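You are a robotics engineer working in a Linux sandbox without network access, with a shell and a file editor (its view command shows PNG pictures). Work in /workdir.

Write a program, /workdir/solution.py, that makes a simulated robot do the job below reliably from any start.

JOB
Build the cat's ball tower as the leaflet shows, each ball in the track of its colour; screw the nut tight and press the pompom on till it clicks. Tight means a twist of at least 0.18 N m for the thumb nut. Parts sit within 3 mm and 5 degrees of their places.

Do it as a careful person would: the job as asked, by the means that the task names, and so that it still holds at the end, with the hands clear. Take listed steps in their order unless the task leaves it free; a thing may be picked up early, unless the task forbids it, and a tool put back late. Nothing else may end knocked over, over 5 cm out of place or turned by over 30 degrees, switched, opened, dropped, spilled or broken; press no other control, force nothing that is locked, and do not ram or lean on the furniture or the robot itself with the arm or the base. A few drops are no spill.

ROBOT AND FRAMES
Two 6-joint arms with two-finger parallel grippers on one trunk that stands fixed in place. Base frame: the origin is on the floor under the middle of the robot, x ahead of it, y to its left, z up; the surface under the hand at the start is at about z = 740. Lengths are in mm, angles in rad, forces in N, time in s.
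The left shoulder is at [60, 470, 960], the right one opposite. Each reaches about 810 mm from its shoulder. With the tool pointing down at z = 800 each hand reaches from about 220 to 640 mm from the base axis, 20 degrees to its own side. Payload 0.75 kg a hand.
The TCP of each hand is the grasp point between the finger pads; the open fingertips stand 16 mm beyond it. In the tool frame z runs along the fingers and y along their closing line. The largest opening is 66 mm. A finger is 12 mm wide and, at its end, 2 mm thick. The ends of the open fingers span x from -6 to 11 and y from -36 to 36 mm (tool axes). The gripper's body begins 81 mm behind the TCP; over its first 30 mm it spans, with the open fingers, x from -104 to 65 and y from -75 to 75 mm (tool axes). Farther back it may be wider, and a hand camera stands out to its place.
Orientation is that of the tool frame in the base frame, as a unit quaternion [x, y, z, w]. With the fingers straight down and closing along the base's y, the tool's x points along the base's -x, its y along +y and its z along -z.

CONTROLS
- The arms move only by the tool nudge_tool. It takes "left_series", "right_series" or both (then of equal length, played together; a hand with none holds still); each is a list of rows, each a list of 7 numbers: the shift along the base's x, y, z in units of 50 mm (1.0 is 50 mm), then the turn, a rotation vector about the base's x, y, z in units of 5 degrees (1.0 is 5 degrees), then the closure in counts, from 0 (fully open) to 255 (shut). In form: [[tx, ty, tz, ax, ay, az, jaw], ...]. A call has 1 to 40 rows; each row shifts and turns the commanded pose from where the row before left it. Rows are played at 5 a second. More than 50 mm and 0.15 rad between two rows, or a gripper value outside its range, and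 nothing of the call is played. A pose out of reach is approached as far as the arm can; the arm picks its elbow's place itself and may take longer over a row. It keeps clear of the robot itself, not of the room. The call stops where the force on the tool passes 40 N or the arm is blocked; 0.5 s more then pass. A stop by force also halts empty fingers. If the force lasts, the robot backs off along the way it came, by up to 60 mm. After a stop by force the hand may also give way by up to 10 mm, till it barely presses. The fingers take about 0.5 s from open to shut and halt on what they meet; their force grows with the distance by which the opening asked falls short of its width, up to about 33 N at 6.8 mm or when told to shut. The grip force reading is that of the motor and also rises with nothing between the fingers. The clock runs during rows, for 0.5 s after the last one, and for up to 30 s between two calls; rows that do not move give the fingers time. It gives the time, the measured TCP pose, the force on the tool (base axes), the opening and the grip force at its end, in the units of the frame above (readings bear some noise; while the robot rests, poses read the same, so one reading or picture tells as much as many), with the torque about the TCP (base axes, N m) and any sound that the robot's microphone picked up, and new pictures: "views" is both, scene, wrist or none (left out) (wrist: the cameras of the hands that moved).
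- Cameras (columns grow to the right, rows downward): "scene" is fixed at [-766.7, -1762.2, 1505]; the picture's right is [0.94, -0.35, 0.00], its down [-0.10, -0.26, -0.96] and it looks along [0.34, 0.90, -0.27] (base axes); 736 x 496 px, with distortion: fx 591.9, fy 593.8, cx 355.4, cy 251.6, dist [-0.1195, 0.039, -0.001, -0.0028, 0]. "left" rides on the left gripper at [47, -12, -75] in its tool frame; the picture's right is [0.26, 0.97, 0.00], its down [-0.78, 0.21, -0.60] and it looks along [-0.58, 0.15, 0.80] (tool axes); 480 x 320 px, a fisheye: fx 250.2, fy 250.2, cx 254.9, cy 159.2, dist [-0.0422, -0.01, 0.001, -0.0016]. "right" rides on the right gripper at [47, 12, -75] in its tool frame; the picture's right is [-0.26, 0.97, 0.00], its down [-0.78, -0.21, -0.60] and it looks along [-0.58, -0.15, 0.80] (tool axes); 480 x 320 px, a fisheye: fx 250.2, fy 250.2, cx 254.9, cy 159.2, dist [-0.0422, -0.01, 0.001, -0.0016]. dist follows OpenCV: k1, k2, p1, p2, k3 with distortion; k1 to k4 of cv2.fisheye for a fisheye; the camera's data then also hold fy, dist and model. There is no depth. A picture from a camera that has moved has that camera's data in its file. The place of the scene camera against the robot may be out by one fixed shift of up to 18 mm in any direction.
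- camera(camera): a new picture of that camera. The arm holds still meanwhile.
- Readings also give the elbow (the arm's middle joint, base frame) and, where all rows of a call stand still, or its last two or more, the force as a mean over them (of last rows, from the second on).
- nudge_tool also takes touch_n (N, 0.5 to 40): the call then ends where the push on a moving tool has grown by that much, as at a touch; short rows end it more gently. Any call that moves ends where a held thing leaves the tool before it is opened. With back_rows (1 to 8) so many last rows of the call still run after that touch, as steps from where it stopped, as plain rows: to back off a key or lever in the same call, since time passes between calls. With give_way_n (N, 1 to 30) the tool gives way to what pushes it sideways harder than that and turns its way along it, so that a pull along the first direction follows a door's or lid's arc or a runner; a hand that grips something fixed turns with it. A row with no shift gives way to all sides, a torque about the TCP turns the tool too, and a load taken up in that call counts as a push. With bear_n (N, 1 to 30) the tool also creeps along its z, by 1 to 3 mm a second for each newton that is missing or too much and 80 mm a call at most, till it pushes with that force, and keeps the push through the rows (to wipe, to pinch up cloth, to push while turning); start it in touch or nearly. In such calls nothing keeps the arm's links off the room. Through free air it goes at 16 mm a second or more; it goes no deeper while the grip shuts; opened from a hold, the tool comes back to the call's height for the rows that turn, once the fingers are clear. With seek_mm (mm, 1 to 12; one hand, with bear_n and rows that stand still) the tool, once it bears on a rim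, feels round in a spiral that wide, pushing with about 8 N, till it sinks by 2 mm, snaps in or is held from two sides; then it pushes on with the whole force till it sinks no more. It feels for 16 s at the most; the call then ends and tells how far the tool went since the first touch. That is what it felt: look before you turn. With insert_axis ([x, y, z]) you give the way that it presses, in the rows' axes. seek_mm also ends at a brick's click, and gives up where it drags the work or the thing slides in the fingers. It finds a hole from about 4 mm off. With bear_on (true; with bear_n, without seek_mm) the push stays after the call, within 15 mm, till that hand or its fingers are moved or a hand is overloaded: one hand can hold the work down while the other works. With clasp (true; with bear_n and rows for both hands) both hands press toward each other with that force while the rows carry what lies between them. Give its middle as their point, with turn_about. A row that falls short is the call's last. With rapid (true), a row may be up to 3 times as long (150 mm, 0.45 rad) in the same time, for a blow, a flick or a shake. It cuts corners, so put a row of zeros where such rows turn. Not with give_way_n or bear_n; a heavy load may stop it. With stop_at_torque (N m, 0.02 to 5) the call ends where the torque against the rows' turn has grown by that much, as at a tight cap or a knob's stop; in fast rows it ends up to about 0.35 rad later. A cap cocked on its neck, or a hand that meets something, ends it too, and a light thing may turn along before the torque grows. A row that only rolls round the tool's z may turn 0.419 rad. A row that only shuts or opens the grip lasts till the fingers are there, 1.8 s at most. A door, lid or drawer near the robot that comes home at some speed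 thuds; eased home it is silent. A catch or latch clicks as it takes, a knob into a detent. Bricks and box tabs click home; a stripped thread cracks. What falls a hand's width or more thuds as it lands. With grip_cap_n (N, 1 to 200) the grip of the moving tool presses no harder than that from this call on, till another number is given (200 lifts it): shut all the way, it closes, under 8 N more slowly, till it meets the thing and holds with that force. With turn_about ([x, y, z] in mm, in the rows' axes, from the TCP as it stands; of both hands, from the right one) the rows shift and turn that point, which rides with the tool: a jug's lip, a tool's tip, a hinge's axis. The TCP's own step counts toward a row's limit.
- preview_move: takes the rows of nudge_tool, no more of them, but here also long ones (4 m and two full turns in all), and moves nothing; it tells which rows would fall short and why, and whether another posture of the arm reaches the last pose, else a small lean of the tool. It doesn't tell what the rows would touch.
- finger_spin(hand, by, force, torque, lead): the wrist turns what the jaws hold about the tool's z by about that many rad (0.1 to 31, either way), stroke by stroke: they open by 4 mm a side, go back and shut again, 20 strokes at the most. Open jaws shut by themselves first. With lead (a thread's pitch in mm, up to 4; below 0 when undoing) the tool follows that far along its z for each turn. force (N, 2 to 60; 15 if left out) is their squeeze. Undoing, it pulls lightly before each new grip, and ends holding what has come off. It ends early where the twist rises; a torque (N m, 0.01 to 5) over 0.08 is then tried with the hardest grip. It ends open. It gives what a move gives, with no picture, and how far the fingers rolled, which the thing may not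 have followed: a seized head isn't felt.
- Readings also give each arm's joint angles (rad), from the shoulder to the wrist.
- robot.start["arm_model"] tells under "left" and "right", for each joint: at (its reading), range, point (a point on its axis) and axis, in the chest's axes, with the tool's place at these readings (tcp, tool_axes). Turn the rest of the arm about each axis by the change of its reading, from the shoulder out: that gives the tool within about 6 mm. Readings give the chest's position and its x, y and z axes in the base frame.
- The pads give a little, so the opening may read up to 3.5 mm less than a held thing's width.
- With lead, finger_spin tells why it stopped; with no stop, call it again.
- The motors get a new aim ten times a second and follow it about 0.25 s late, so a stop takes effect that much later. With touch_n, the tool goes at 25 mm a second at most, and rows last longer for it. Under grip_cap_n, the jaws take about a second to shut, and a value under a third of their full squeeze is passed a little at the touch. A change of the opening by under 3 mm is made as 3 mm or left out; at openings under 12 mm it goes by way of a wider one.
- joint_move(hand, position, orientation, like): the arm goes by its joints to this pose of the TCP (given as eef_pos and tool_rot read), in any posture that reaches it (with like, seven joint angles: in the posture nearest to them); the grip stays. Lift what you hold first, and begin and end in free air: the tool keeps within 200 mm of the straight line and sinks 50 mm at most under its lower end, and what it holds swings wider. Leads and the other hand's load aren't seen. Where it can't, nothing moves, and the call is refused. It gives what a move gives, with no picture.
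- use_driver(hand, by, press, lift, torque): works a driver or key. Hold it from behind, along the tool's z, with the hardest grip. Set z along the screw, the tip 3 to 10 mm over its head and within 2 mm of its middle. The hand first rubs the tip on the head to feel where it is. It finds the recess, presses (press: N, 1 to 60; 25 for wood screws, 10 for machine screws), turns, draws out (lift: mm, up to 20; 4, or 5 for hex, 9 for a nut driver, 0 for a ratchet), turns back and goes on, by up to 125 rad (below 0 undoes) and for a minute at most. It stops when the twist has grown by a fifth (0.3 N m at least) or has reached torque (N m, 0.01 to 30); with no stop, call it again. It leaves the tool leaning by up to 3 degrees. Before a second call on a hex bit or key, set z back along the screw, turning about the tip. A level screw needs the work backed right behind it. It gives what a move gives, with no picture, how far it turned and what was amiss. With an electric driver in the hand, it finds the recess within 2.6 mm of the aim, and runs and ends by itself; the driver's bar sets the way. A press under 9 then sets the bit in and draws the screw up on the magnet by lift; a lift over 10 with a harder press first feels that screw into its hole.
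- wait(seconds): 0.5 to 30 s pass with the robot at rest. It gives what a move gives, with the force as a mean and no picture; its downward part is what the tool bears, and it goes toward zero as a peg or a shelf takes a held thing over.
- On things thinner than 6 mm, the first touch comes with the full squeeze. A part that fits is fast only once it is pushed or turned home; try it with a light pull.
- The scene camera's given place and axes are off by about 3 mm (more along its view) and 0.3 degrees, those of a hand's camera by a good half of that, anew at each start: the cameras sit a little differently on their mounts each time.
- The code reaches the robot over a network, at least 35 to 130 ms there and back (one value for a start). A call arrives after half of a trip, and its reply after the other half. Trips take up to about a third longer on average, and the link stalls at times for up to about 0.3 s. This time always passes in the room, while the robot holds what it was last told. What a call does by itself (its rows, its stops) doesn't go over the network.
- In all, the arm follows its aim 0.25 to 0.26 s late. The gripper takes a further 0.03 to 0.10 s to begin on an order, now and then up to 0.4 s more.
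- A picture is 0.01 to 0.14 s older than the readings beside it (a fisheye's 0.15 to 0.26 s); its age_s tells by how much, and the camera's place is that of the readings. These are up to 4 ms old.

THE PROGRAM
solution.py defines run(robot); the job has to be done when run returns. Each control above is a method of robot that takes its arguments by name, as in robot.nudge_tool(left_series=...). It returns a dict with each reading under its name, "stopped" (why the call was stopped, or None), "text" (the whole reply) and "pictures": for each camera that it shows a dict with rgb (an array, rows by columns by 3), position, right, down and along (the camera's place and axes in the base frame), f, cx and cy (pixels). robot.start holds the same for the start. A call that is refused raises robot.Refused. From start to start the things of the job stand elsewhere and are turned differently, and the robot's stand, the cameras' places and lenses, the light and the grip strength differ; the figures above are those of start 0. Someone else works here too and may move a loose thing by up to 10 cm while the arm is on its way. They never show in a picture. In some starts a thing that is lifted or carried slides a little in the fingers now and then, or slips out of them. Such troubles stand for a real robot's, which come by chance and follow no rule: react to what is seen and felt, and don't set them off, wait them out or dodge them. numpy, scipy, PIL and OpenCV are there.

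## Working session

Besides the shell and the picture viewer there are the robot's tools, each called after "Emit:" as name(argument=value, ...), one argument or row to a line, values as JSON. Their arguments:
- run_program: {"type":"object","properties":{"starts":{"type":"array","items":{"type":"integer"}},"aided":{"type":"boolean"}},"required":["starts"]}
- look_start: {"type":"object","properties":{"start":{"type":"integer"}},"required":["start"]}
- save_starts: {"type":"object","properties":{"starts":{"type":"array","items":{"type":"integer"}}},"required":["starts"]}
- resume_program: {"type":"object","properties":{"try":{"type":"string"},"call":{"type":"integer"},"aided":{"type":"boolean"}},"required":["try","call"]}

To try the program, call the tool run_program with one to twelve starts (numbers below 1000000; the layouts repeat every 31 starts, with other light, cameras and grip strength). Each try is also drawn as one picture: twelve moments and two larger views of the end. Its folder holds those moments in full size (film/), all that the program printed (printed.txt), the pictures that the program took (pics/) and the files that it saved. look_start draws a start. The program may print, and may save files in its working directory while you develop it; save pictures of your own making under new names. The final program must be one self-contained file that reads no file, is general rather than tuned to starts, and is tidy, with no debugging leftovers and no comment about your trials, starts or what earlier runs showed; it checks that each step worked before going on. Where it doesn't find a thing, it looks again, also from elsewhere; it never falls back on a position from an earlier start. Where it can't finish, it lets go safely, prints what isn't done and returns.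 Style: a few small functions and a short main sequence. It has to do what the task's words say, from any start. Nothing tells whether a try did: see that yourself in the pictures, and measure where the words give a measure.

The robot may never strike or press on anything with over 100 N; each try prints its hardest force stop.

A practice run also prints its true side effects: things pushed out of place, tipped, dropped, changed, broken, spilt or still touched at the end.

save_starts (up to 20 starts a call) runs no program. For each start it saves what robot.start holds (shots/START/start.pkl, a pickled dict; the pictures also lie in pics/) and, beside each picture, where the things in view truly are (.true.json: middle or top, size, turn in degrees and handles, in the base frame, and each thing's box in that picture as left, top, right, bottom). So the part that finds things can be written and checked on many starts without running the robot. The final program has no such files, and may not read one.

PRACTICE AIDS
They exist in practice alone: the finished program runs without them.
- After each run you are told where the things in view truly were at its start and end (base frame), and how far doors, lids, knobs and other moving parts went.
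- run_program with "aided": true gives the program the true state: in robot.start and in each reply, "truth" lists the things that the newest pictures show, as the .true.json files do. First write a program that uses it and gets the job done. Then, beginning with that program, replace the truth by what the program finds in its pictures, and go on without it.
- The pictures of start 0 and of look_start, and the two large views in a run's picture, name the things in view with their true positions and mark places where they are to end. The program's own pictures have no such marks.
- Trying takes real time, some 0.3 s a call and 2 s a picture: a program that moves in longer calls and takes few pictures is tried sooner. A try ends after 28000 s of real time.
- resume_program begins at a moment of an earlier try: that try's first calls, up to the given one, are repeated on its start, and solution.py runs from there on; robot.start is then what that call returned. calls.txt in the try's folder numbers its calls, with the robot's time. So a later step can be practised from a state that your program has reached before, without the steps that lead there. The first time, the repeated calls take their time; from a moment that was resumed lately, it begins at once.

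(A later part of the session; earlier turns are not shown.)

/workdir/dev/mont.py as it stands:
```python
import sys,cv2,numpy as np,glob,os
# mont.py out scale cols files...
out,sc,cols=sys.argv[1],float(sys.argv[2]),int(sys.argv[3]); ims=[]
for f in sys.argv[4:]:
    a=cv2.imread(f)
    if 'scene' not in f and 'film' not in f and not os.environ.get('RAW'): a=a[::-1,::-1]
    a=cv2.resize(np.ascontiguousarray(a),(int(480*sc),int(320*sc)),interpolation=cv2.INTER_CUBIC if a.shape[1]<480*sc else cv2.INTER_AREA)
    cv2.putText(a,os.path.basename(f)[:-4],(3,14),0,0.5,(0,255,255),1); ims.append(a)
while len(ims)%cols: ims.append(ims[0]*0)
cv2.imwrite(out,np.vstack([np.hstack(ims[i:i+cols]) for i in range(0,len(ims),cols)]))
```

View /workdir/tmp/a.png

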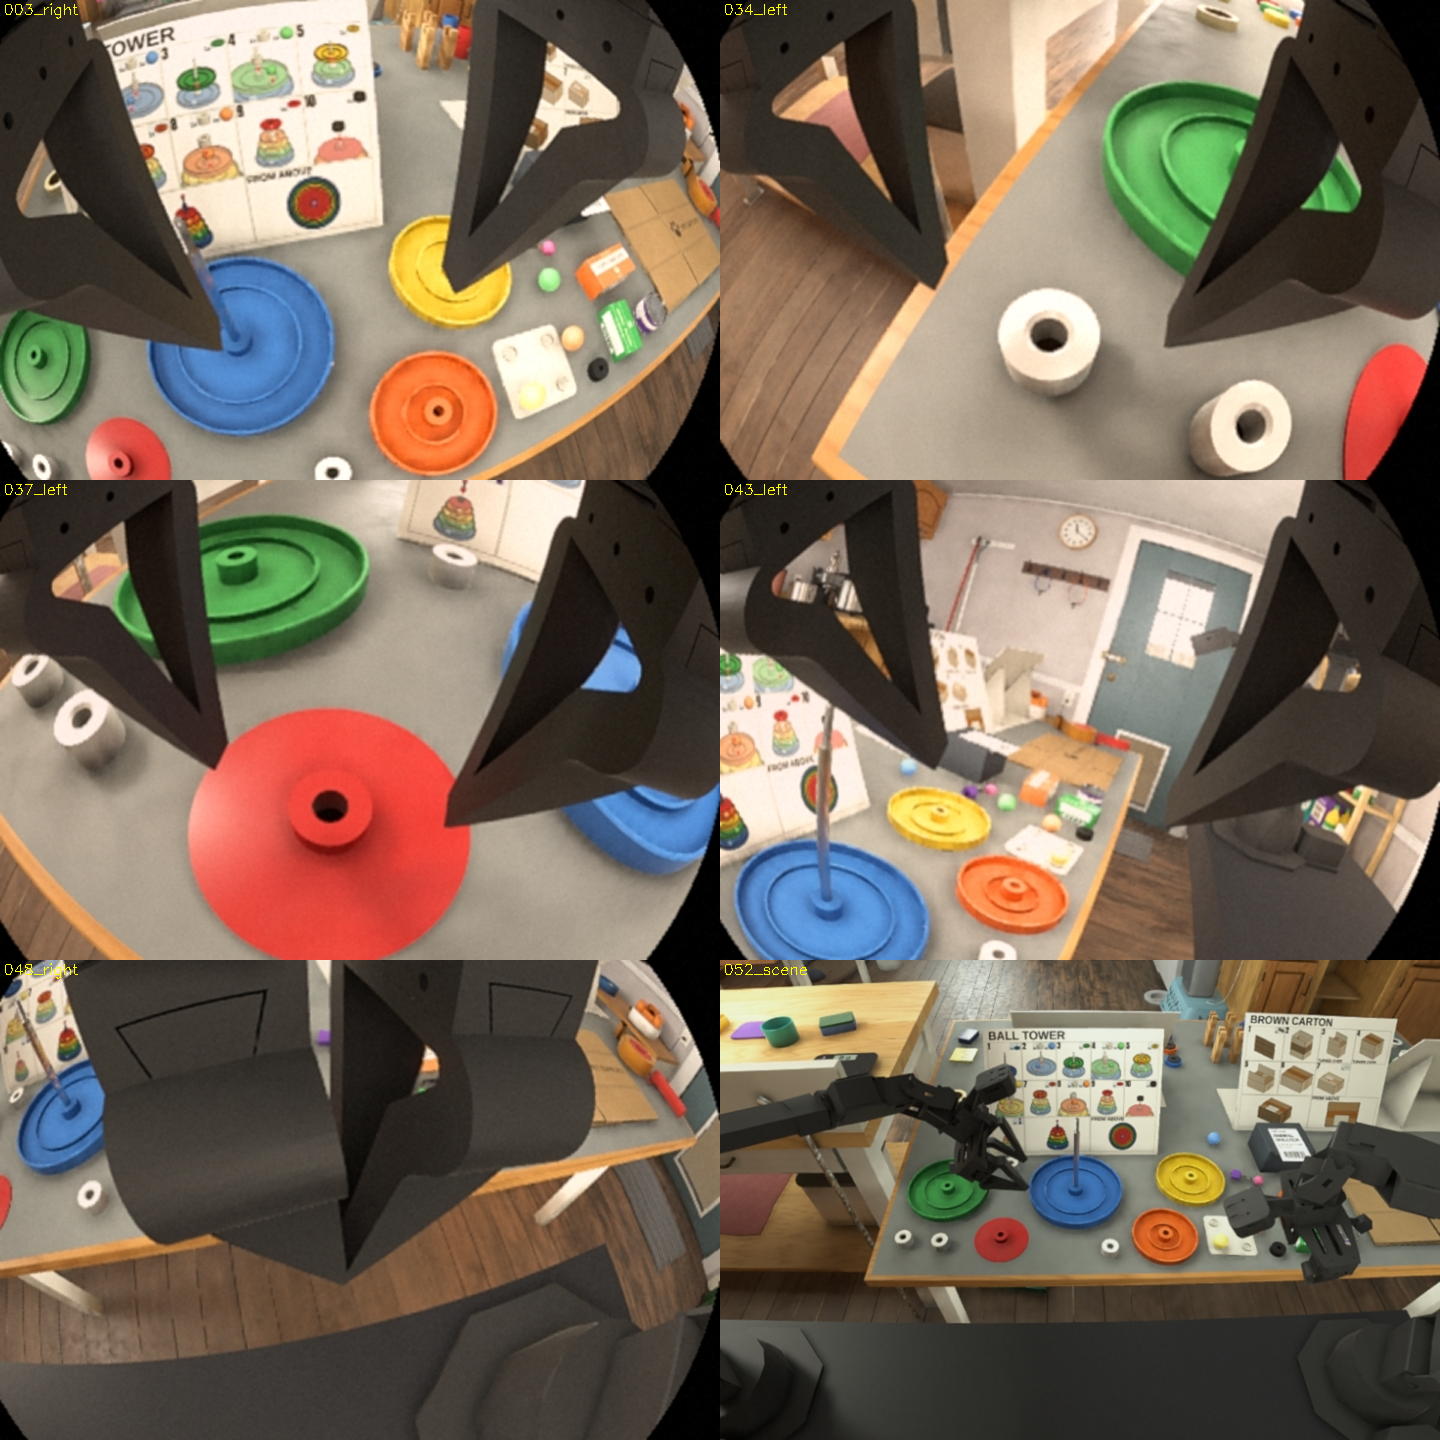

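```bash
cd /workdir; cat > dev/base0.py <<'EOF'
import numpy as np, pickle, time
from scipy.spatial.transform import Rotation as Rot
np.set_printoptions(suppress=True,linewidth=200)
Z=np.array([0,0,1.])
def tool(heading,tilt=0):
    a,t=np.radians(heading),np.radians(tilt)
    h=np.array([np.cos(a),np.sin(a),0])
    z=h*np.sin(t)-Z*np.cos(t); x=-h*np.cos(t)-Z*np.sin(t)
    return np.column_stack([x,np.cross(z,x),z])
def rz(a): c,s=np.cos(a),np.sin(a); return np.array([[c,-s,0],[s,c,0],[0,0,1.]])
def ry(a): c,s=np.cos(a),np.sin(a); return np.array([[c,0,s],[0,1,0],[-s,0,c]])
L1,L2,L3,OFF=305.85,300.0,199.75,0.19595
LO=np.array([-3.05,-1.81,0.29,-3.05,-1.83,-3.05]);HI=np.array([3.05,1.22,3.1,3.05,2.19,3.05])
def fk(q,s):
    B=rz(s*q[0]); F=B@ry(q[1]+q[2]); R=F@rz(s*q[3])@ry(q[4])@rz(s*q[5])
    return np.array([60,-470*s,960])+L1*(B@ry(q[1]+OFF))[:,2]+L2*F[:,2]+L3*R[:,2],R
def ik(p,R,s,near):
    w=np.array(p)-L3*R[:,2]-[60,-470*s,960]; d=np.linalg.norm(w)
    c=(d*d-L1*L1-L2*L2)/(2*L1*L2)
    if abs(c)>1: return None
    e=np.arccos(c); a=np.arctan2(w[1],w[0])
    q2=np.arctan2(np.hypot(w[0],w[1]),w[2])-np.arctan2(L2*np.sin(e),L1+L2*c)-OFF; q4=e+OFF
    M=(rz(a)@ry(q2+q4)).T@R; out=[]
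    for g in (1,-1):
        q=np.array([s*a,q2,q4,s*np.arctan2(g*M[1,2],g*M[0,2]),g*np.arccos(np.clip(M[2,2],-1,1)),s*np.arctan2(g*M[2,1],-g*M[2,0])])
        if (q>=LO).all() and (q<=HI).all(): out.append(q)
    return min(out,key=lambda q:np.abs(q-near).sum()) if out else None
LOG=[];QL=[]
class Arm:
    def __init__(s,robot,side):
        s.robot,s.side=robot,side; s.sg=1 if side=='right' else -1; s.jaw=0; s.take(robot.start); s.cp,s.cR=s.p.copy(),s.R.copy(); s.cq=s.q
    def take(s,r):
        s.r=r; s.p=np.array(r[s.side+'_eef_pos'],float); s.R=Rot.from_quat(r[s.side+'_tool_rot']).as_matrix()
        s.q=np.delete(r[s.side+'_joint angles'],2); s.f=np.array(r[s.side+'_contact_force']); s.open=r[s.side+'_opening']
    def play(s,poses,hold=0,tag='',**kw):
        rows=[]
        for p,R in poses:
            rows.append([float(v) for v in [*((p-s.cp)/50),*(np.degrees(Rot.from_matrix(R@s.cR.T).as_rotvec())/5),s.jaw]]); s.cp,s.cR=p,R
        rows+=[[0]*6+[s.jaw]]*hold
        for i in range(0,len(rows),40):
            r=s.robot.nudge_tool(**{s.side+'_series':rows[i:i+40]},**kw); s.take(r)
        s.cq=ik(s.cp,s.cR,s.sg,s.q); QL.append((tag,s.side,s.cq,s.q,s.cp,s.cR,s.p,s.R,s.f))
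        print(tag,s.side[0],r['time_s'],'cmd',s.cp.round(1),'err',(s.p-s.cp).round(1),'f',s.f,'q',s.q,'dq',None if s.cq is None else ((s.q-s.cq)*1000).round(),'open',s.open,r['stopped'] or '')
        return r
    def go(s,p=None,R=None,jaw=None,step=35,astep=0.14,joint=False,**kw):
        p=s.cp if p is None else np.array(p,float); R=s.cR if R is None else R
        if jaw is not None: s.jaw=jaw
        q=ik(p,R,s.sg,s.q)
        if q is None: print('unreachable',p); return
        d=p-s.cp; w=Rot.from_matrix(R@s.cR.T).as_rotvec()
        if joint:
            q0=ik(s.cp,s.cR,s.sg,s.q); n=int(max(1,np.ceil(np.linalg.norm(d)/step*1.3),np.ceil(np.abs(q-q0).sum()/astep)))
            return s.play([fk(q0+(q-q0)*(i+1)/n,s.sg) for i in range(n)],**kw)
        n=int(max(1,np.ceil(np.linalg.norm(d)/step),np.ceil(np.linalg.norm(w)/astep)))
        return s.play([(s.cp+d*(i+1)/n,Rot.from_rotvec(w*(i+1)/n).as_matrix()@s.cR) for i in range(n)],**kw)
    def pic(s,tag='',cam=None):
        r=s.robot.camera(camera=cam or s.side); LOG.append((tag,s.side,r['pictures'][cam or s.side],s.r)); return r
def dump():
    pickle.dump((LOG,QL),open('log.pkl','wb'))
EOF
cat dev/base0.py > solution.py; cat >> solution.py <<'EOF'
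def run(robot):
    L,R=Arm(robot,'left'),Arm(robot,'right')
    for a in (L,R): print(fk(a.q,a.sg)[0]-a.p, ik(a.p,a.R,a.sg,a.q)-a.q)
    L.go([300,200,1060],tool(0))
    R.go([300,-110,1000],tool(0),hold=2)
    L.go([300,40,1070],tool(-90,54),hold=2); L.pic('side1')
    L.go([360,40,1090],tool(-90,54),hold=2); L.pic('side2')
    L.go([260,40,1030],tool(-90,54),hold=2); L.pic('side3')
    L.go([300,100,1070],tool(-90,54))
    R.go([300,-110,1000],tool(-90),hold=2); 
    L.go([300,40,1070],tool(-90,54),hold=2); L.pic('front')
    L.go([400,200,1020],tool(-30,35))
    L.go([600,130,950],tool(-15,35),hold=2); L.pic('leafL')
    L.go([630,110,940],tool(-15,35),hold=2); L.pic('leafL2')
    L.go([620,110,860],tool(-15,35),hold=2); L.pic('leafL3')
    L.go([600,130,950],tool(-15,35))
    L.go([400,250,1000],tool(-30,20))
    R.go([420,-200,1000],tool(20,30))
    R.go([630,-130,950],tool(15,40),hold=2); R.pic('leafR')
    R.go([630,-130,870],tool(15,35),hold=2); R.pic('leafR2')
    R.go([520,-150,990],tool(45,45))
    R.go([520,-50,970],tool(45,50),hold=2); R.pic('rod1')
    R.go([538,-33,985],tool(45,50),hold=2); R.pic('rod2')
    R.go([450,-200,950],tool(30,20))
    R.go([408,-219,800],tool(30,0),hold=2); R.pic('orange')
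    R.go([380,-245,815],tool(30,35),hold=2); R.pic('orange2')
    R.go([368,-459,850],tool(0,0))
    R.go([368,-459,775],tool(90,0),hold=2); R.pic('nut')
    R.go([368,-459,880],tool(0,0))
    R.go([575,-449,860],tool(0,0))
    R.go([575,-449,790],tool(0,0),hold=2); R.pic('pom')
    R.go([500,-300,880],tool(20,10))
    for d in ([1,0,0],[0,1,0],[0,0,1]):
        for k in [3]*6+[-3]*12+[3]*6:
            R.go(R.cp+k*np.array(d),tag='fr')
    dump()
EOF
```

```text
(no output)
```

Emit:
run_program(
  starts=[7],
)

```text
start 7: the program ran to its end; ended at 111 s after 116 calls; force stops 0; side effects: none; picture: runs/005_start7/film.png
truly, at the start (base frame, mm): tower base middle [538.0, -33.0, 850.0], turned -90.0 degrees; blue ball middle [712.0, -398.0, 756.0], turned -57.0 degrees; tower spacer middle [403.0, 332.0, 751.0], turned -86.0 degrees; green track middle [550.0, 262.0, 750.0], turned -90.0 degrees; green ball middle [516.0, -440.0, 756.0], turned 85.0 degrees; tower spacer middle [395.0, 253.0, 751.0], turned -135.0 degrees; yellow track middle [575.0, -308.0, 750.0], turned -90.0 degrees; yellow ball middle [382.0, -332.0, 762.0], turned 177.0 degrees; tower spacer middle [376.0, -99.0, 751.0], turned 87.0 degrees; orange track middle [408.0, -219.0, 750.0], turned -87.0 degrees; orange ball middle [426.0, -430.0, 756.0], turned 137.0 degrees; tower spacer middle [622.0, 120.0, 751.0], turned -98.0 degrees; tower roof middle [410.0, 127.0, 749.0], turned -90.0 degrees; thumb nut middle [368.0, -459.0, 747.0], turned -2.0 degrees; pompom teaser middle [575.0, -449.0, 752.0], turned -109.0 degrees; ball stand middle [411.0, -365.0, 744.0], turned -94.0 degrees
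truly, at the end (base frame, mm): tower base middle [538.0, -33.0, 850.0], turned -90.0 degrees; blue ball middle [712.0, -398.0, 756.0], turned -57.0 degrees; tower spacer middle [403.0, 332.0, 751.0], turned -86.0 degrees; green track middle [550.0, 262.0, 750.0], turned -90.0 degrees; green ball middle [516.0, -440.0, 756.0], turned 85.0 degrees; tower spacer middle [395.0, 253.0, 751.0], turned -135.0 degrees; yellow track middle [575.0, -308.0, 750.0], turned -90.0 degrees; yellow ball middle [382.0, -332.0, 762.0], turned 177.0 degrees; tower spacer middle [376.0, -99.0, 751.0], turned 87.0 degrees; orange track middle [408.0, -219.0, 750.0], turned -87.0 degrees; orange ball middle [426.0, -430.0, 756.0], turned 137.0 degrees; tower spacer middle [622.0, 120.0, 751.0], turned -98.0 degrees; tower roof middle [410.0, 127.0, 749.0], turned -90.0 degrees; thumb nut middle [368.0, -459.0, 747.0], turned -2.0 degrees; pompom teaser middle [555.0, -505.0, 751.0], turned -22.0 degrees; ball stand middle [411.0, -365.0, 744.0], turned -94.0 degrees
 -118.   17.  150.  -10.] open 66.1 
fr r 100.8 cmd [ 500. -300.  886.] err [ 2.   3.  -2.5] f [ 2.   1.4 -0.4] q [0.368 0.456 1.529 0.012 1.086 0.014] dq [  -2.   70. -115.   17.  148.  -10.] open 66.1 
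fr r 101.5 cmd [ 500. -300.  883.] err [ 2.5  3.3 -0.4] f [1.8 1.1 0.3] q [0.368 0.456 1.534 0.012 1.075 0.014] dq [  -2.   66. -114.   17.  146.  -10.] open 66.1 
fr r 102.3 cmd [ 500. -300.  880.] err [2.5 3.5 1.7] f [1.5 1.4 0.7] q [0.368 0.456 1.538 0.012 1.068 0.014] dq [  -2.   61. -114.   17.  147.  -10.] open 66.1 
fr r 103.0 cmd [ 500. -300.  877.] err [3.9 3.8 4.6] f [ 0.2 -0.3  1.2] q [0.368 0.456 1.538 0.012 1.061 0.014] dq [  -2.   57. -117.   17.  149.  -10.] open 66.1 
fr r 103.8 cmd [ 500. -300.  874.] err [3.7 3.6 4.7] f [-0.1  0.4  0.7] q [0.368 0.459 1.543 0.012 1.052 0.014] dq [  -2.   55. -116.   17.  148.  -10.] open 66.1 
fr r 104.5 cmd [ 500. -300.  871.] err [4.3 4.2 5. ] f [0.3 0.3 0.5] q [0.37  0.464 1.543 0.012 1.045 0.016] dq [  -0.   56. -120.   17.  149.   -8.] open 66.1 
fr r 105.3 cmd [ 500. -300.  868.] err [4.4 4.3 5.2] f [0.1 0.8 0.8] q [0.37  0.468 1.546 0.012 1.038 0.016] dq [  -0.   55. -120.   17.  150.   -8.] open 66.1 
fr r 106.0 cmd [ 500. -300.  865.] err [4.5 4.5 4.7] f [ 1.6 -0.6  1. ] q [0.37  0.473 1.55  0.012 1.03  0.016] dq [  -0.   55. -120.   17.  151.   -8.] open 66.1 
fr r 106.8 cmd [ 500. -300.  862.] err [4.5 4.4 5. ] f [1.5 0.9 0.4] q [0.37  0.478 1.553 0.012 1.021 0.016] dq [  -0.   55. -120.   17.  150.   -8.] open 66.1 
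fr r 107.5 cmd [ 500. -300.  865.] err [4.4 4.3 1.8] f [-0.7 -0.9  0.5] q [0.37  0.478 1.553 0.012 1.021 0.016] dq [  -0.   60. -117.   17.  142.   -8.] open 66.1 
fr r 108.3 cmd [ 500. -300.  868.] err [ 3.   3.8 -1.6] f [0.8 0.8 0.7] q [0.37  0.478 1.555 0.012 1.026 0.016] dq [  -0.   65. -111.   17.  138.   -8.] open 66.1 
fr r 109.0 cmd [ 500. -300.  871.] err [ 1.   3.  -4.8] f [0.4 0.3 0.1] q [0.37  0.478 1.555 0.012 1.037 0.016] dq [  -0.   70. -108.   17.  141.   -8.] open 66.1 
fr r 109.8 cmd [ 500. -300.  874.] err [-0.1  2.8 -7.7] f [-0.7  0.1 -1.6] q [0.37  0.478 1.553 0.012 1.045 0.016] dq [  -0.   74. -106.   17.  141.   -8.] open 66.1 
fr r 110.5 cmd [ 500. -300.  877.] err [-0.8  2.1 -9.7] f [-0.5 -1.  -0.7] q [0.37  0.478 1.55  0.012 1.054 0.016] dq [  -0.   79. -105.   17.  142.   -8.] open 66.1 
fr r 111.3 cmd [ 500. -300.  880.] err [ -1.1   2.2 -11.1] f [-0.4 -0.4 -2.3] q [0.37  0.476 1.545 0.012 1.065 0.016] dq [  -0.   81. -107.   17.  144.   -8.] open 66.1
```

```bash
cd /workdir; head -32 runs/005_start7/printed.txt | cut -c1-190; ls runs/005_start7/pics/*.png | tr '\n' ' ' | sed 's#runs/005_start7/pics/##g'
```

```text
[-0.2194682  -0.43990504 -0.00462465] [-0.0000604  -0.00133025  0.00195541 -0.00192996 -0.00090851 -0.00004991]
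[ 0.38060326 -0.25701288  0.36363764] [ 0.00074288 -0.00006289  0.00131623  0.0006608  -0.00105429 -0.00034255]
 l 1.4 cmd [ 300.  200. 1060.] err [ 1.1 -1.7 -0.9] f [ 2.  -2.2  1.2] q [0.845 0.019 1.552 0.    1.583 0.846] dq [  1.  13. -13.   0.  12.   2.] open 66.1 
 r 2.9 cmd [ 300. -110. 1000.] err [-2.  -2.9 -0.4] f [-2.  -3.  -0.2] q [ 0.984  0.248  1.445 -0.003  1.447  0.977] dq [  1. -12.  18.  -3.  -7.  -6.] open 66.1 
 l 6.5 cmd [ 300.   40. 1070.] err [-2.3  1.3 -1.8] f [-0.6  2.1 -1.1] q [ 0.836  0.035  1.773  0.895  0.789 -1.211] dq [-5.  5. -6. -4. 29. 11.] open 66.1 
 l 7.9 cmd [ 360.   40. 1090.] err [-2.5  2.5 -1.4] f [-3.   1.1 -0.7] q [ 0.723  0.157  1.546  0.876  0.942 -1.206] dq [-7.  2. -3.  8. 31.  1.] open 66.1 
 l 9.7 cmd [ 260.   40. 1030.] err [ 0.4 -1.7 -5.5] f [ 1.7 -2.7 -0.6] q [ 0.922  0.014  1.948  1.011  0.642 -1.332] dq [ -8.  23. -18.  -5.  37.   5.] open 66.1 
 l 10.9 cmd [ 300.  100. 1070.] err [ -1.9  -2.6 -10.8] f [ 1.2 -0.9 -1.4] q [ 0.717 -0.077  1.932  0.962  0.864 -1.342] dq [ 2. 27. -3.  6. 19.  7.] open 66.1 
 r 14.2 cmd [ 300. -110. 1000.] err [-0.2 -1.4  0.3] f [ 0.2 -2.4 -0.5] q [ 0.988  0.272  1.41  -0.016  1.484  2.559] dq [  5.  12. -17. -16.  30.   5.] open 66.1 
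 l 15.6 cmd [ 300.   40. 1070.] err [-3.2  0.6 -2.2] f [-1.3  3.1 -0.4] q [ 0.836  0.037  1.775  0.904  0.791 -1.223] dq [-5.  7. -4.  5. 31. -1.] open 66.1 
 l 17.9 cmd [ 400.  200. 1020.] err [-1.   2.7  0.7] f [ 0.2  0.1 -0.5] q [ 0.705 -0.099  1.939 -0.127  0.707  0.243] dq [-19.  -9.   6.  50.   2. -57.] open 66.1 
 l 20.3 cmd [600. 130. 950.] err [-1.9  2.5 -1.9] f [-2.6  2.3 -1.3] q [ 0.616  0.661  1.065 -0.239  0.859  0.449] dq [-10.  -9.  16.  34.  -2. -34.] open 66.1 
 l 21.7 cmd [630. 110. 940.] err [-2.3  1.6 -2.6] f [-4.   4.5 -0.5] q [ 0.618  0.85   0.756 -0.222  0.977  0.417] dq [ -5.  -8.  18.  25.  -3. -23.] open 66.1 
 l 23.3 cmd [620. 110. 860.] err [-1.8  4.1  1.5] f [ 1.5 -0.8  0.3] q [ 0.625  0.86   0.997 -0.284  0.728  0.515] dq [ -9. -19.  29.  30. -14. -29.] open 66.1 
 l 24.5 cmd [600. 130. 950.] err [ -2.8   0.  -18.2] f [ 2.6 -2.5 -1.7] q [ 0.623  0.691  1.061 -0.246  0.855  0.459] dq [ -3.  21.  12.  27.  -6. -24.] open 66.1 
 l 26.5 cmd [ 400.  250. 1000.] err [ 1.6 -2.6  0.5] f [ 1.7 -1.4  0.3] q [ 0.579 -0.03   1.845 -0.003  0.99   0.051] dq [ -6.  14. -22.  22.  19. -21.] open 66.1 
 r 30.0 cmd [ 420. -200. 1000.] err [ 1.1  0.5 -4.7] f [ 2.1  1.3 -0.2] q [ 0.723  0.042  1.824 -0.248  0.815  0.503] dq [-2. 14. -7.  9.  8. -6.] open 66.1 
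 r 32.4 cmd [ 630. -130.  950.] err [-3.8  1.  -3. ] f [-4.  -1.7 -0.6] q [ 0.604  0.723  0.995 -0.291  0.787  0.475] dq [  1.  -5.  15.  17.  -1. -11.] open 66.1 
 r 34.0 cmd [ 630. -130.  870.] err [-3.3 -0.9 -1.8] f [-2.7 -2.1  0. ] q [ 0.593  0.843  1.009 -0.269  0.73   0.475] dq [ -1.  -9.  23.  13.  -9. -11.] open 66.1 
 r 35.6 cmd [ 520. -150.  990.] err [  1.6   2.5 -10.5] f [2.5 2.3 0. ] q [ 0.546  0.305  1.625  0.382  0.492 -0.511] dq [ -3.  27. -11.  18.   8. -16.] open 66.1 
 r 37.1 cmd [520. -50. 970.] err [-4.2 -3.6 -6.6] f [-2.3 -1.8  1.2] q [ 0.717  0.461  1.478  0.206  0.354 -0.236] dq [ -8.  -6.  25.  72.   1. -72.] open 66.1 
 r 38.4 cmd [538. -33. 985.] err [-1.7 -4.1 -5.8] f [-3.8 -2.8 -1. ] q [ 0.717  0.531  1.309  0.157  0.445 -0.183] dq [-10.  -4.  23.  54.  -6. -52.] open 66.1 
 r 40.2 cmd [ 450. -200.  950.] err [ 3.3  0.7 -3.8] f [1.9 1.4 0.1] q [ 0.611  0.241  1.679 -0.028  0.885  0.099] dq [ -8.  19. -16.  15.   8. -18.] open 66.1 
 r 42.1 cmd [ 408. -219.  800.] err [-1.7  1.2  4.5] f [ 0.3 -0.2  1.7] q [0.627 0.499 1.763 0.01  0.874 0.098] dq [  2. -13.   8.  10.  -0.  -3.] open 66.1 
 r 43.8 cmd [ 380. -245.  815.] err [ 2.2  1.8 -5.1] f [ 1.3  0.6 -2.3] q [ 0.637  0.253  2.307 -0.562  0.089  0.668] dq [  -13.    21.   -78. -1283.   198.  1283.] open 66.1 
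 r 46.0 cmd [ 368. -459.  850.] err [-0.3  2.8  0.1] f [-1.6 -0.6 -0.4] q [0.035 0.141 2.157 0.021 0.93  0.019] dq [ -1.  47. -64.  21. 104. -17.] open 66.1 
 r 49.3 cmd [ 368. -459.  775.] err [3.  5.9 4.4] f [-1.1 -0.3  0.2] q [ 0.101  0.312  2.238 -0.126  0.623 -1.36 ] dq [  65.    5.  -31. -126.   57.  175.] open 66.1 
 r 52.3 cmd [ 368. -459.  880.] err [-1.4  3.6 -2.6] f [-1.2  0.5 -3.3] q [0.04  0.091 2.114 0.012 1.045 0.031] dq [  4.  66. -69.  12. 112.  -5.] open 66.1 
 r 54.1 cmd [ 575. -449.  860.] err [-2.3  2.4 -2.6] f [-3.9  0.8 -0.3] q [0.042 0.731 1.134 0.012 1.37  0.038] dq [   1.   64. -107.   12.  136.   -3.] open 66.1 
 r 55.4 cmd [ 575. -449.  790.] err [2.7 2.8 3.8] f [ 0.6 -0.4  0.8] q [0.042 0.834 1.166 0.012 1.227 0.037] dq [   1.   62. -131.   12.  155.   -4.] open 66.1 
 r 57.2 cmd [ 500. -300.  880.] err [ 1.2  3.6 -7.2] f [ 3.3  1.3 -0.1] q [0.37  0.476 1.532 0.012 1.073 0.016] dq [  -0.   81. -120.   17.  152.   -8.] open 66.1 
fr r 58.0 cmd [ 503. -300.  880.] err [-2.1  3.3 -7.3] f [0.8 0.1 0. ] q [0.37  0.475 1.534 0.01  1.072 0.016] dq [   2.   72. -104.   14.  146.   -5.] open 66.1 
000_left.png 000_right.png 000_scene.png 005_left.png 007_left.png 009_left.png 014_left.png 018_left.png 020_left.png 022_left.png 029_right.png 031_right.png 034_right.png 037_right.png 040_right.png 043_right.png 047_right.png 052_right.png 
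```

```bash
cd /workdir; P=runs/005_start7/pics; python3 dev/mont.py tmp/a.png 1.6 2 $P/005_left.png $P/007_left.png $P/009_left.png $P/014_left.png; python3 dev/mont.py tmp/b.png 1.6 2 $P/018_left.png $P/022_left.png $P/029_right.png $P/031_right.png;  python3 dev/mont.py tmp/c.png 1.5 2 $P/034_right.png $P/037_right.png $P/040_right.png $P/043_right.png $P/047_right.png $P/052_right.png
```

```text
(no output)
```

View /workdir/tmp/a.png

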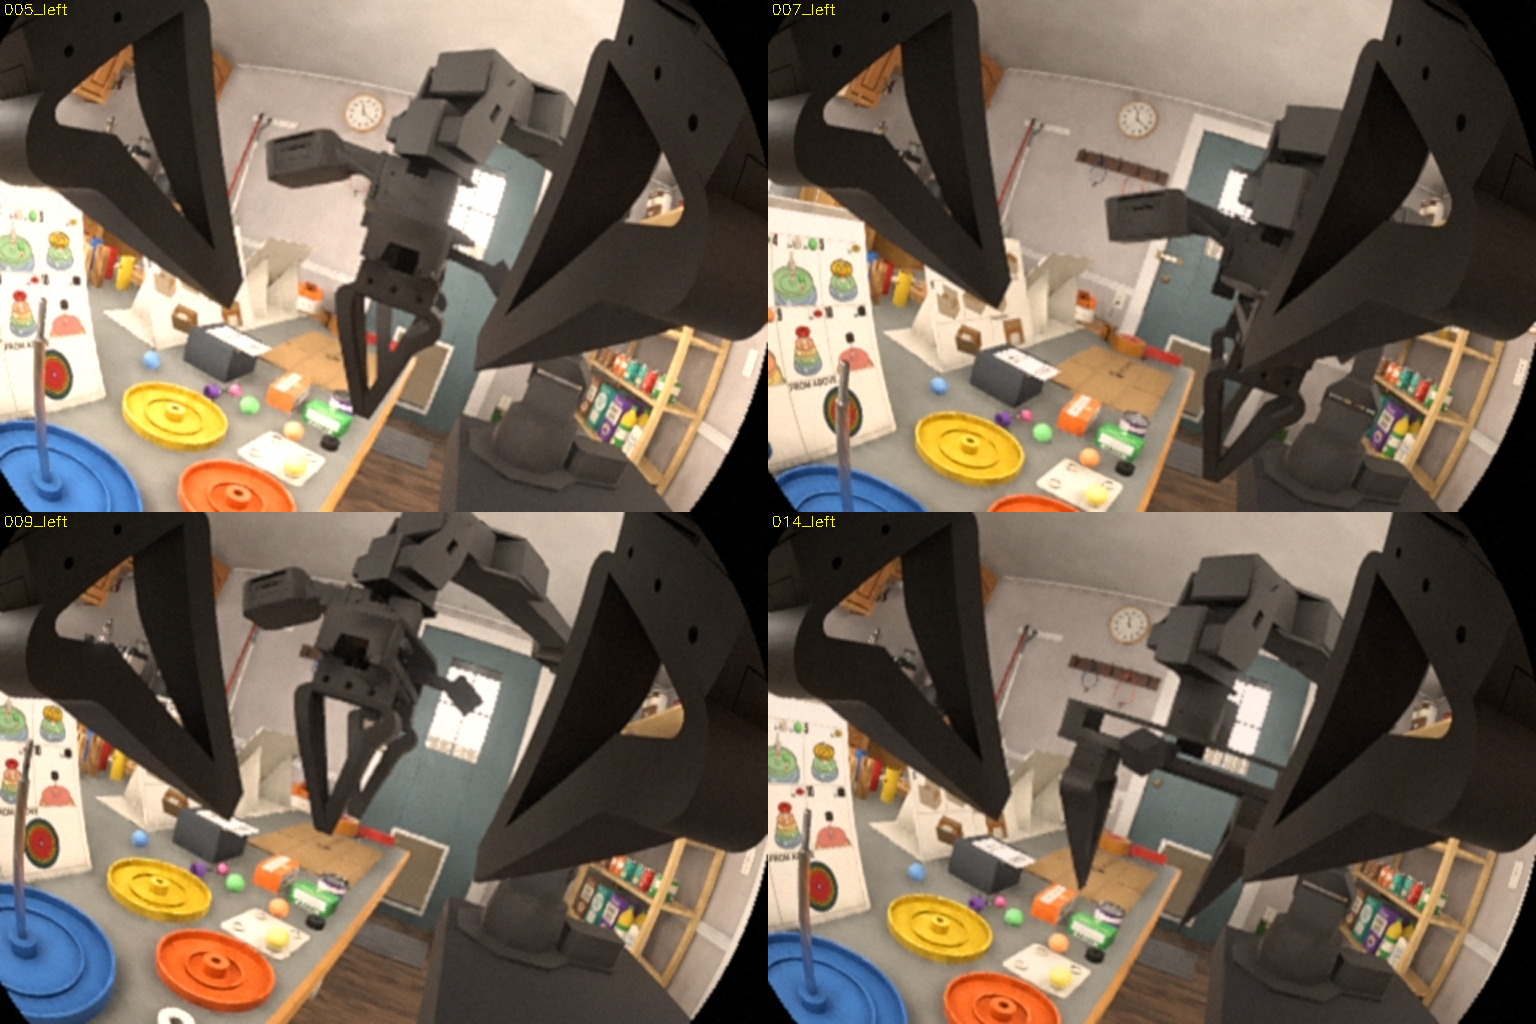

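View /workdir/tmp/b.png

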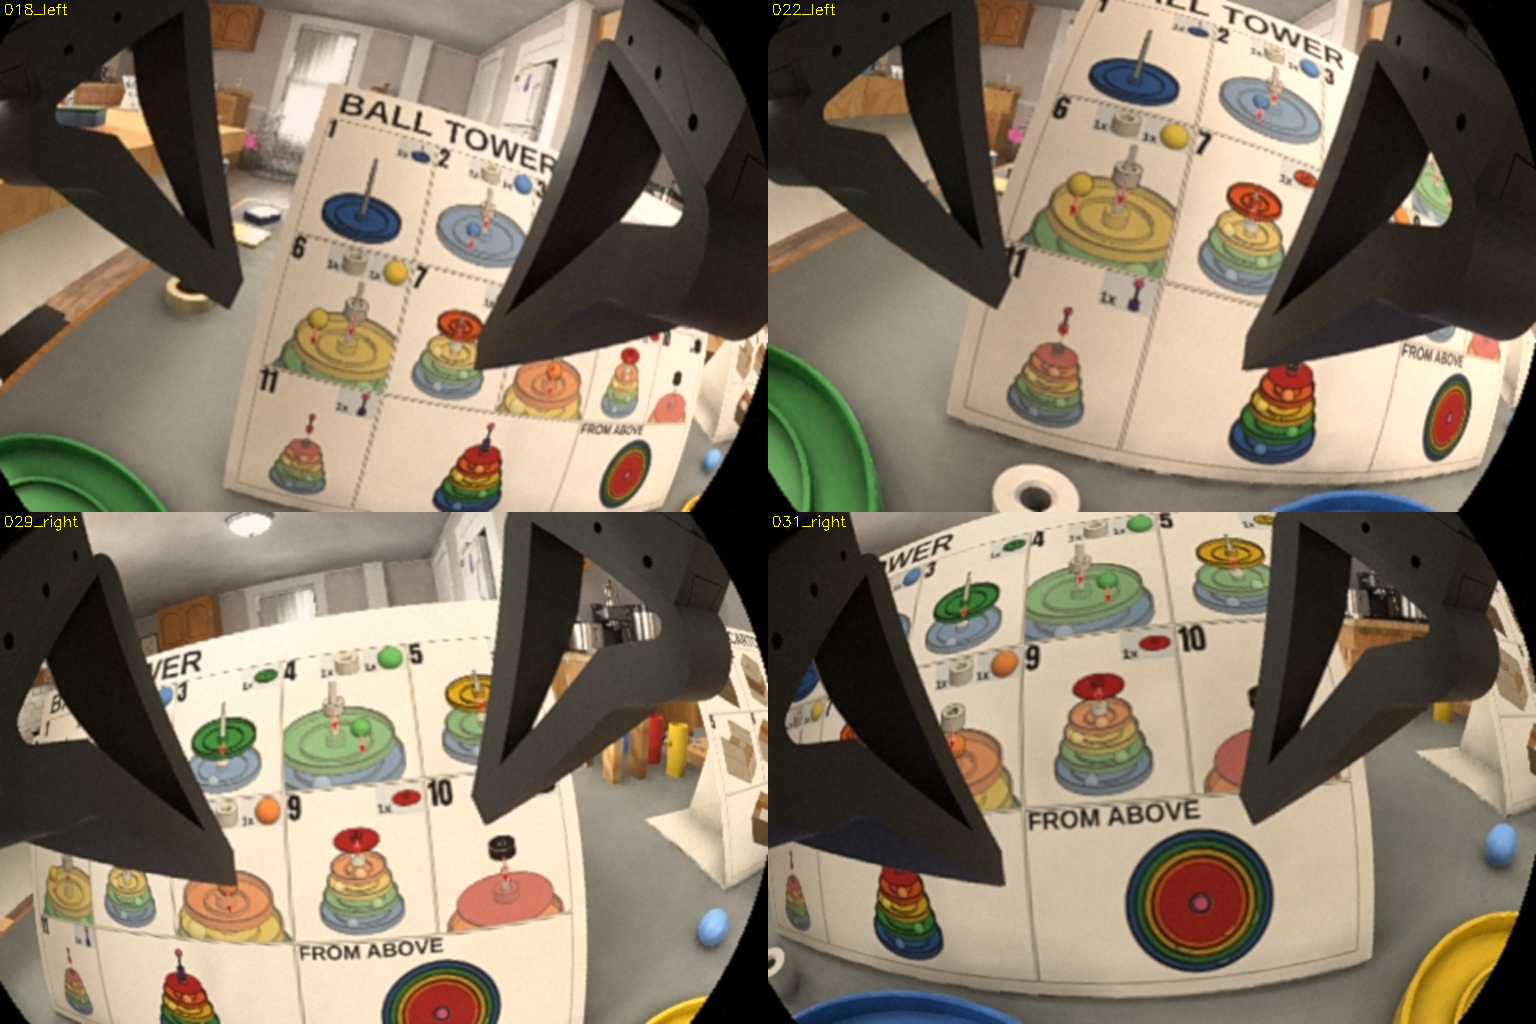

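View /workdir/tmp/c.png

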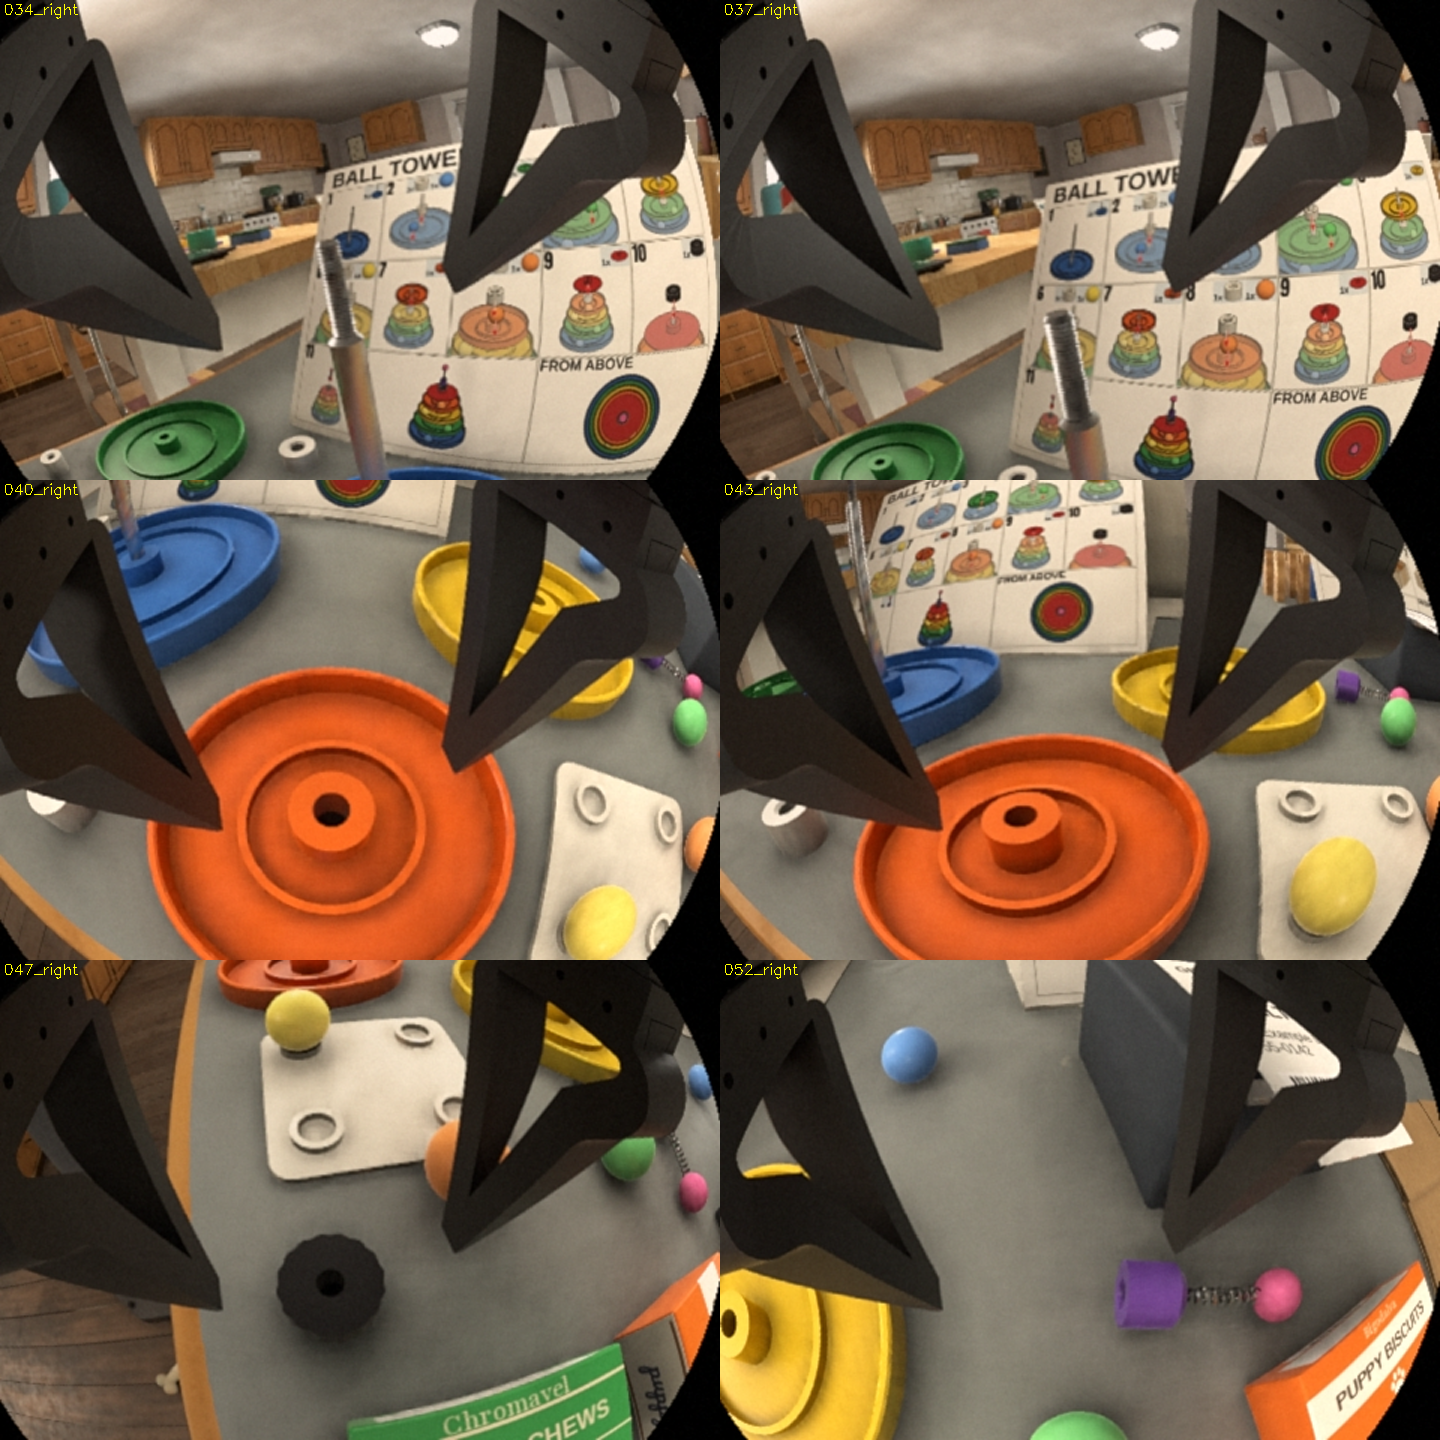

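```bash
cd /workdir; cat > dev/cam0.py <<'EOF'
import numpy as np,cv2,pickle
from scipy.spatial.transform import Rotation as Rot
np.set_printoptions(suppress=True,linewidth=200,precision=2)
def camR(p):
    M=np.column_stack([p['right'],p['down'],p['along']]); u,_,v=np.linalg.svd(M); return u@v
def projc(p,X):
    r=np.hypot(X[...,0],X[...,1])+1e-9; th=np.arctan2(r,X[...,2]); k=p['dist']; t2=th*th
    d=th*(1+t2*(k[0]+t2*(k[1]+t2*(k[2]+t2*k[3]))))/r
    return np.stack([p['f']*d*X[...,0]+p['cx'],p['fy']*d*X[...,1]+p['cy']],-1)
def proj(p,P): return projc(p,(np.asarray(P,float)-p['position'])@camR(p))
def rayc(p,uv):
    uv=np.asarray(uv,float); x=(uv[...,0]-p['cx'])/p['f']; y=(uv[...,1]-p['cy'])/p['fy']; d=np.hypot(x,y)+1e-9; th=d.copy(); k=p['dist']
    for _ in range(8):
        t2=th*th; th=d/(1+t2*(k[0]+t2*(k[1]+t2*(k[2]+t2*k[3]))))
    return np.stack([np.sin(th)*x/d,np.sin(th)*y/d,np.cos(th)],-1)
def ray(p,uv): return rayc(p,uv)@camR(p).T
def ortho(p,o,ex,ey,xr,yr,s):
    xs=np.arange(xr[0],xr[1],1/s); ys=np.arange(yr[0],yr[1],1/s); X,Y=np.meshgrid(xs,ys)
    uv=proj(p,o+X[...,None]*ex+Y[...,None]*ey).astype(np.float32)
    im=cv2.remap(np.ascontiguousarray(p['rgb'][...,::-1]),uv[...,0],uv[...,1],cv2.INTER_CUBIC)
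    return im
def grid(im,xr,yr,s,st=20):
    for x in range(int(np.ceil(xr[0]/st))*st,int(xr[1]),st):
        u=int((x-xr[0])*s); im[::4,u]=(0,255,255); cv2.putText(im,str(x),(u+2,10),0,0.35,(0,0,255),1)
    for y in range(int(np.ceil(yr[0]/st))*st,int(yr[1]),st):
        v=int((y-yr[0])*s); im[v,::4]=(0,255,255); cv2.putText(im,str(y),(0,v-2),0,0.35,(0,0,255),1)
    return im
EOF
cat > tmp/g.py <<'EOF'
import sys; sys.path.insert(0,'dev')
from cam0 import *
LOG,QL=pickle.load(open('runs/005_start7/log.pkl','rb'))
D={t:(p,r) for t,s,p,r in LOG}
out=[]
for tag,y in (('side1',0),('side1',21),('side1',40),('side3',12)):
    p,r=D[tag]; R=Rot.from_quat(r['right_tool_rot']).as_matrix(); o=np.array(r['right_eef_pos'])
    xr,yr=(-130,90),(-200,40)
    im=ortho(p,o+y*R[:,1],R[:,0],R[:,2],xr,yr,3)
    im=(255*(im/255.)**0.6).astype(np.uint8)
    out.append(grid(im,xr,yr,3))
cv2.imwrite('tmp/a.png',np.vstack([np.hstack(out[:2]),np.hstack(out[2:])]))
EOF
python3 tmp/g.py
```

```text
(no output)
```

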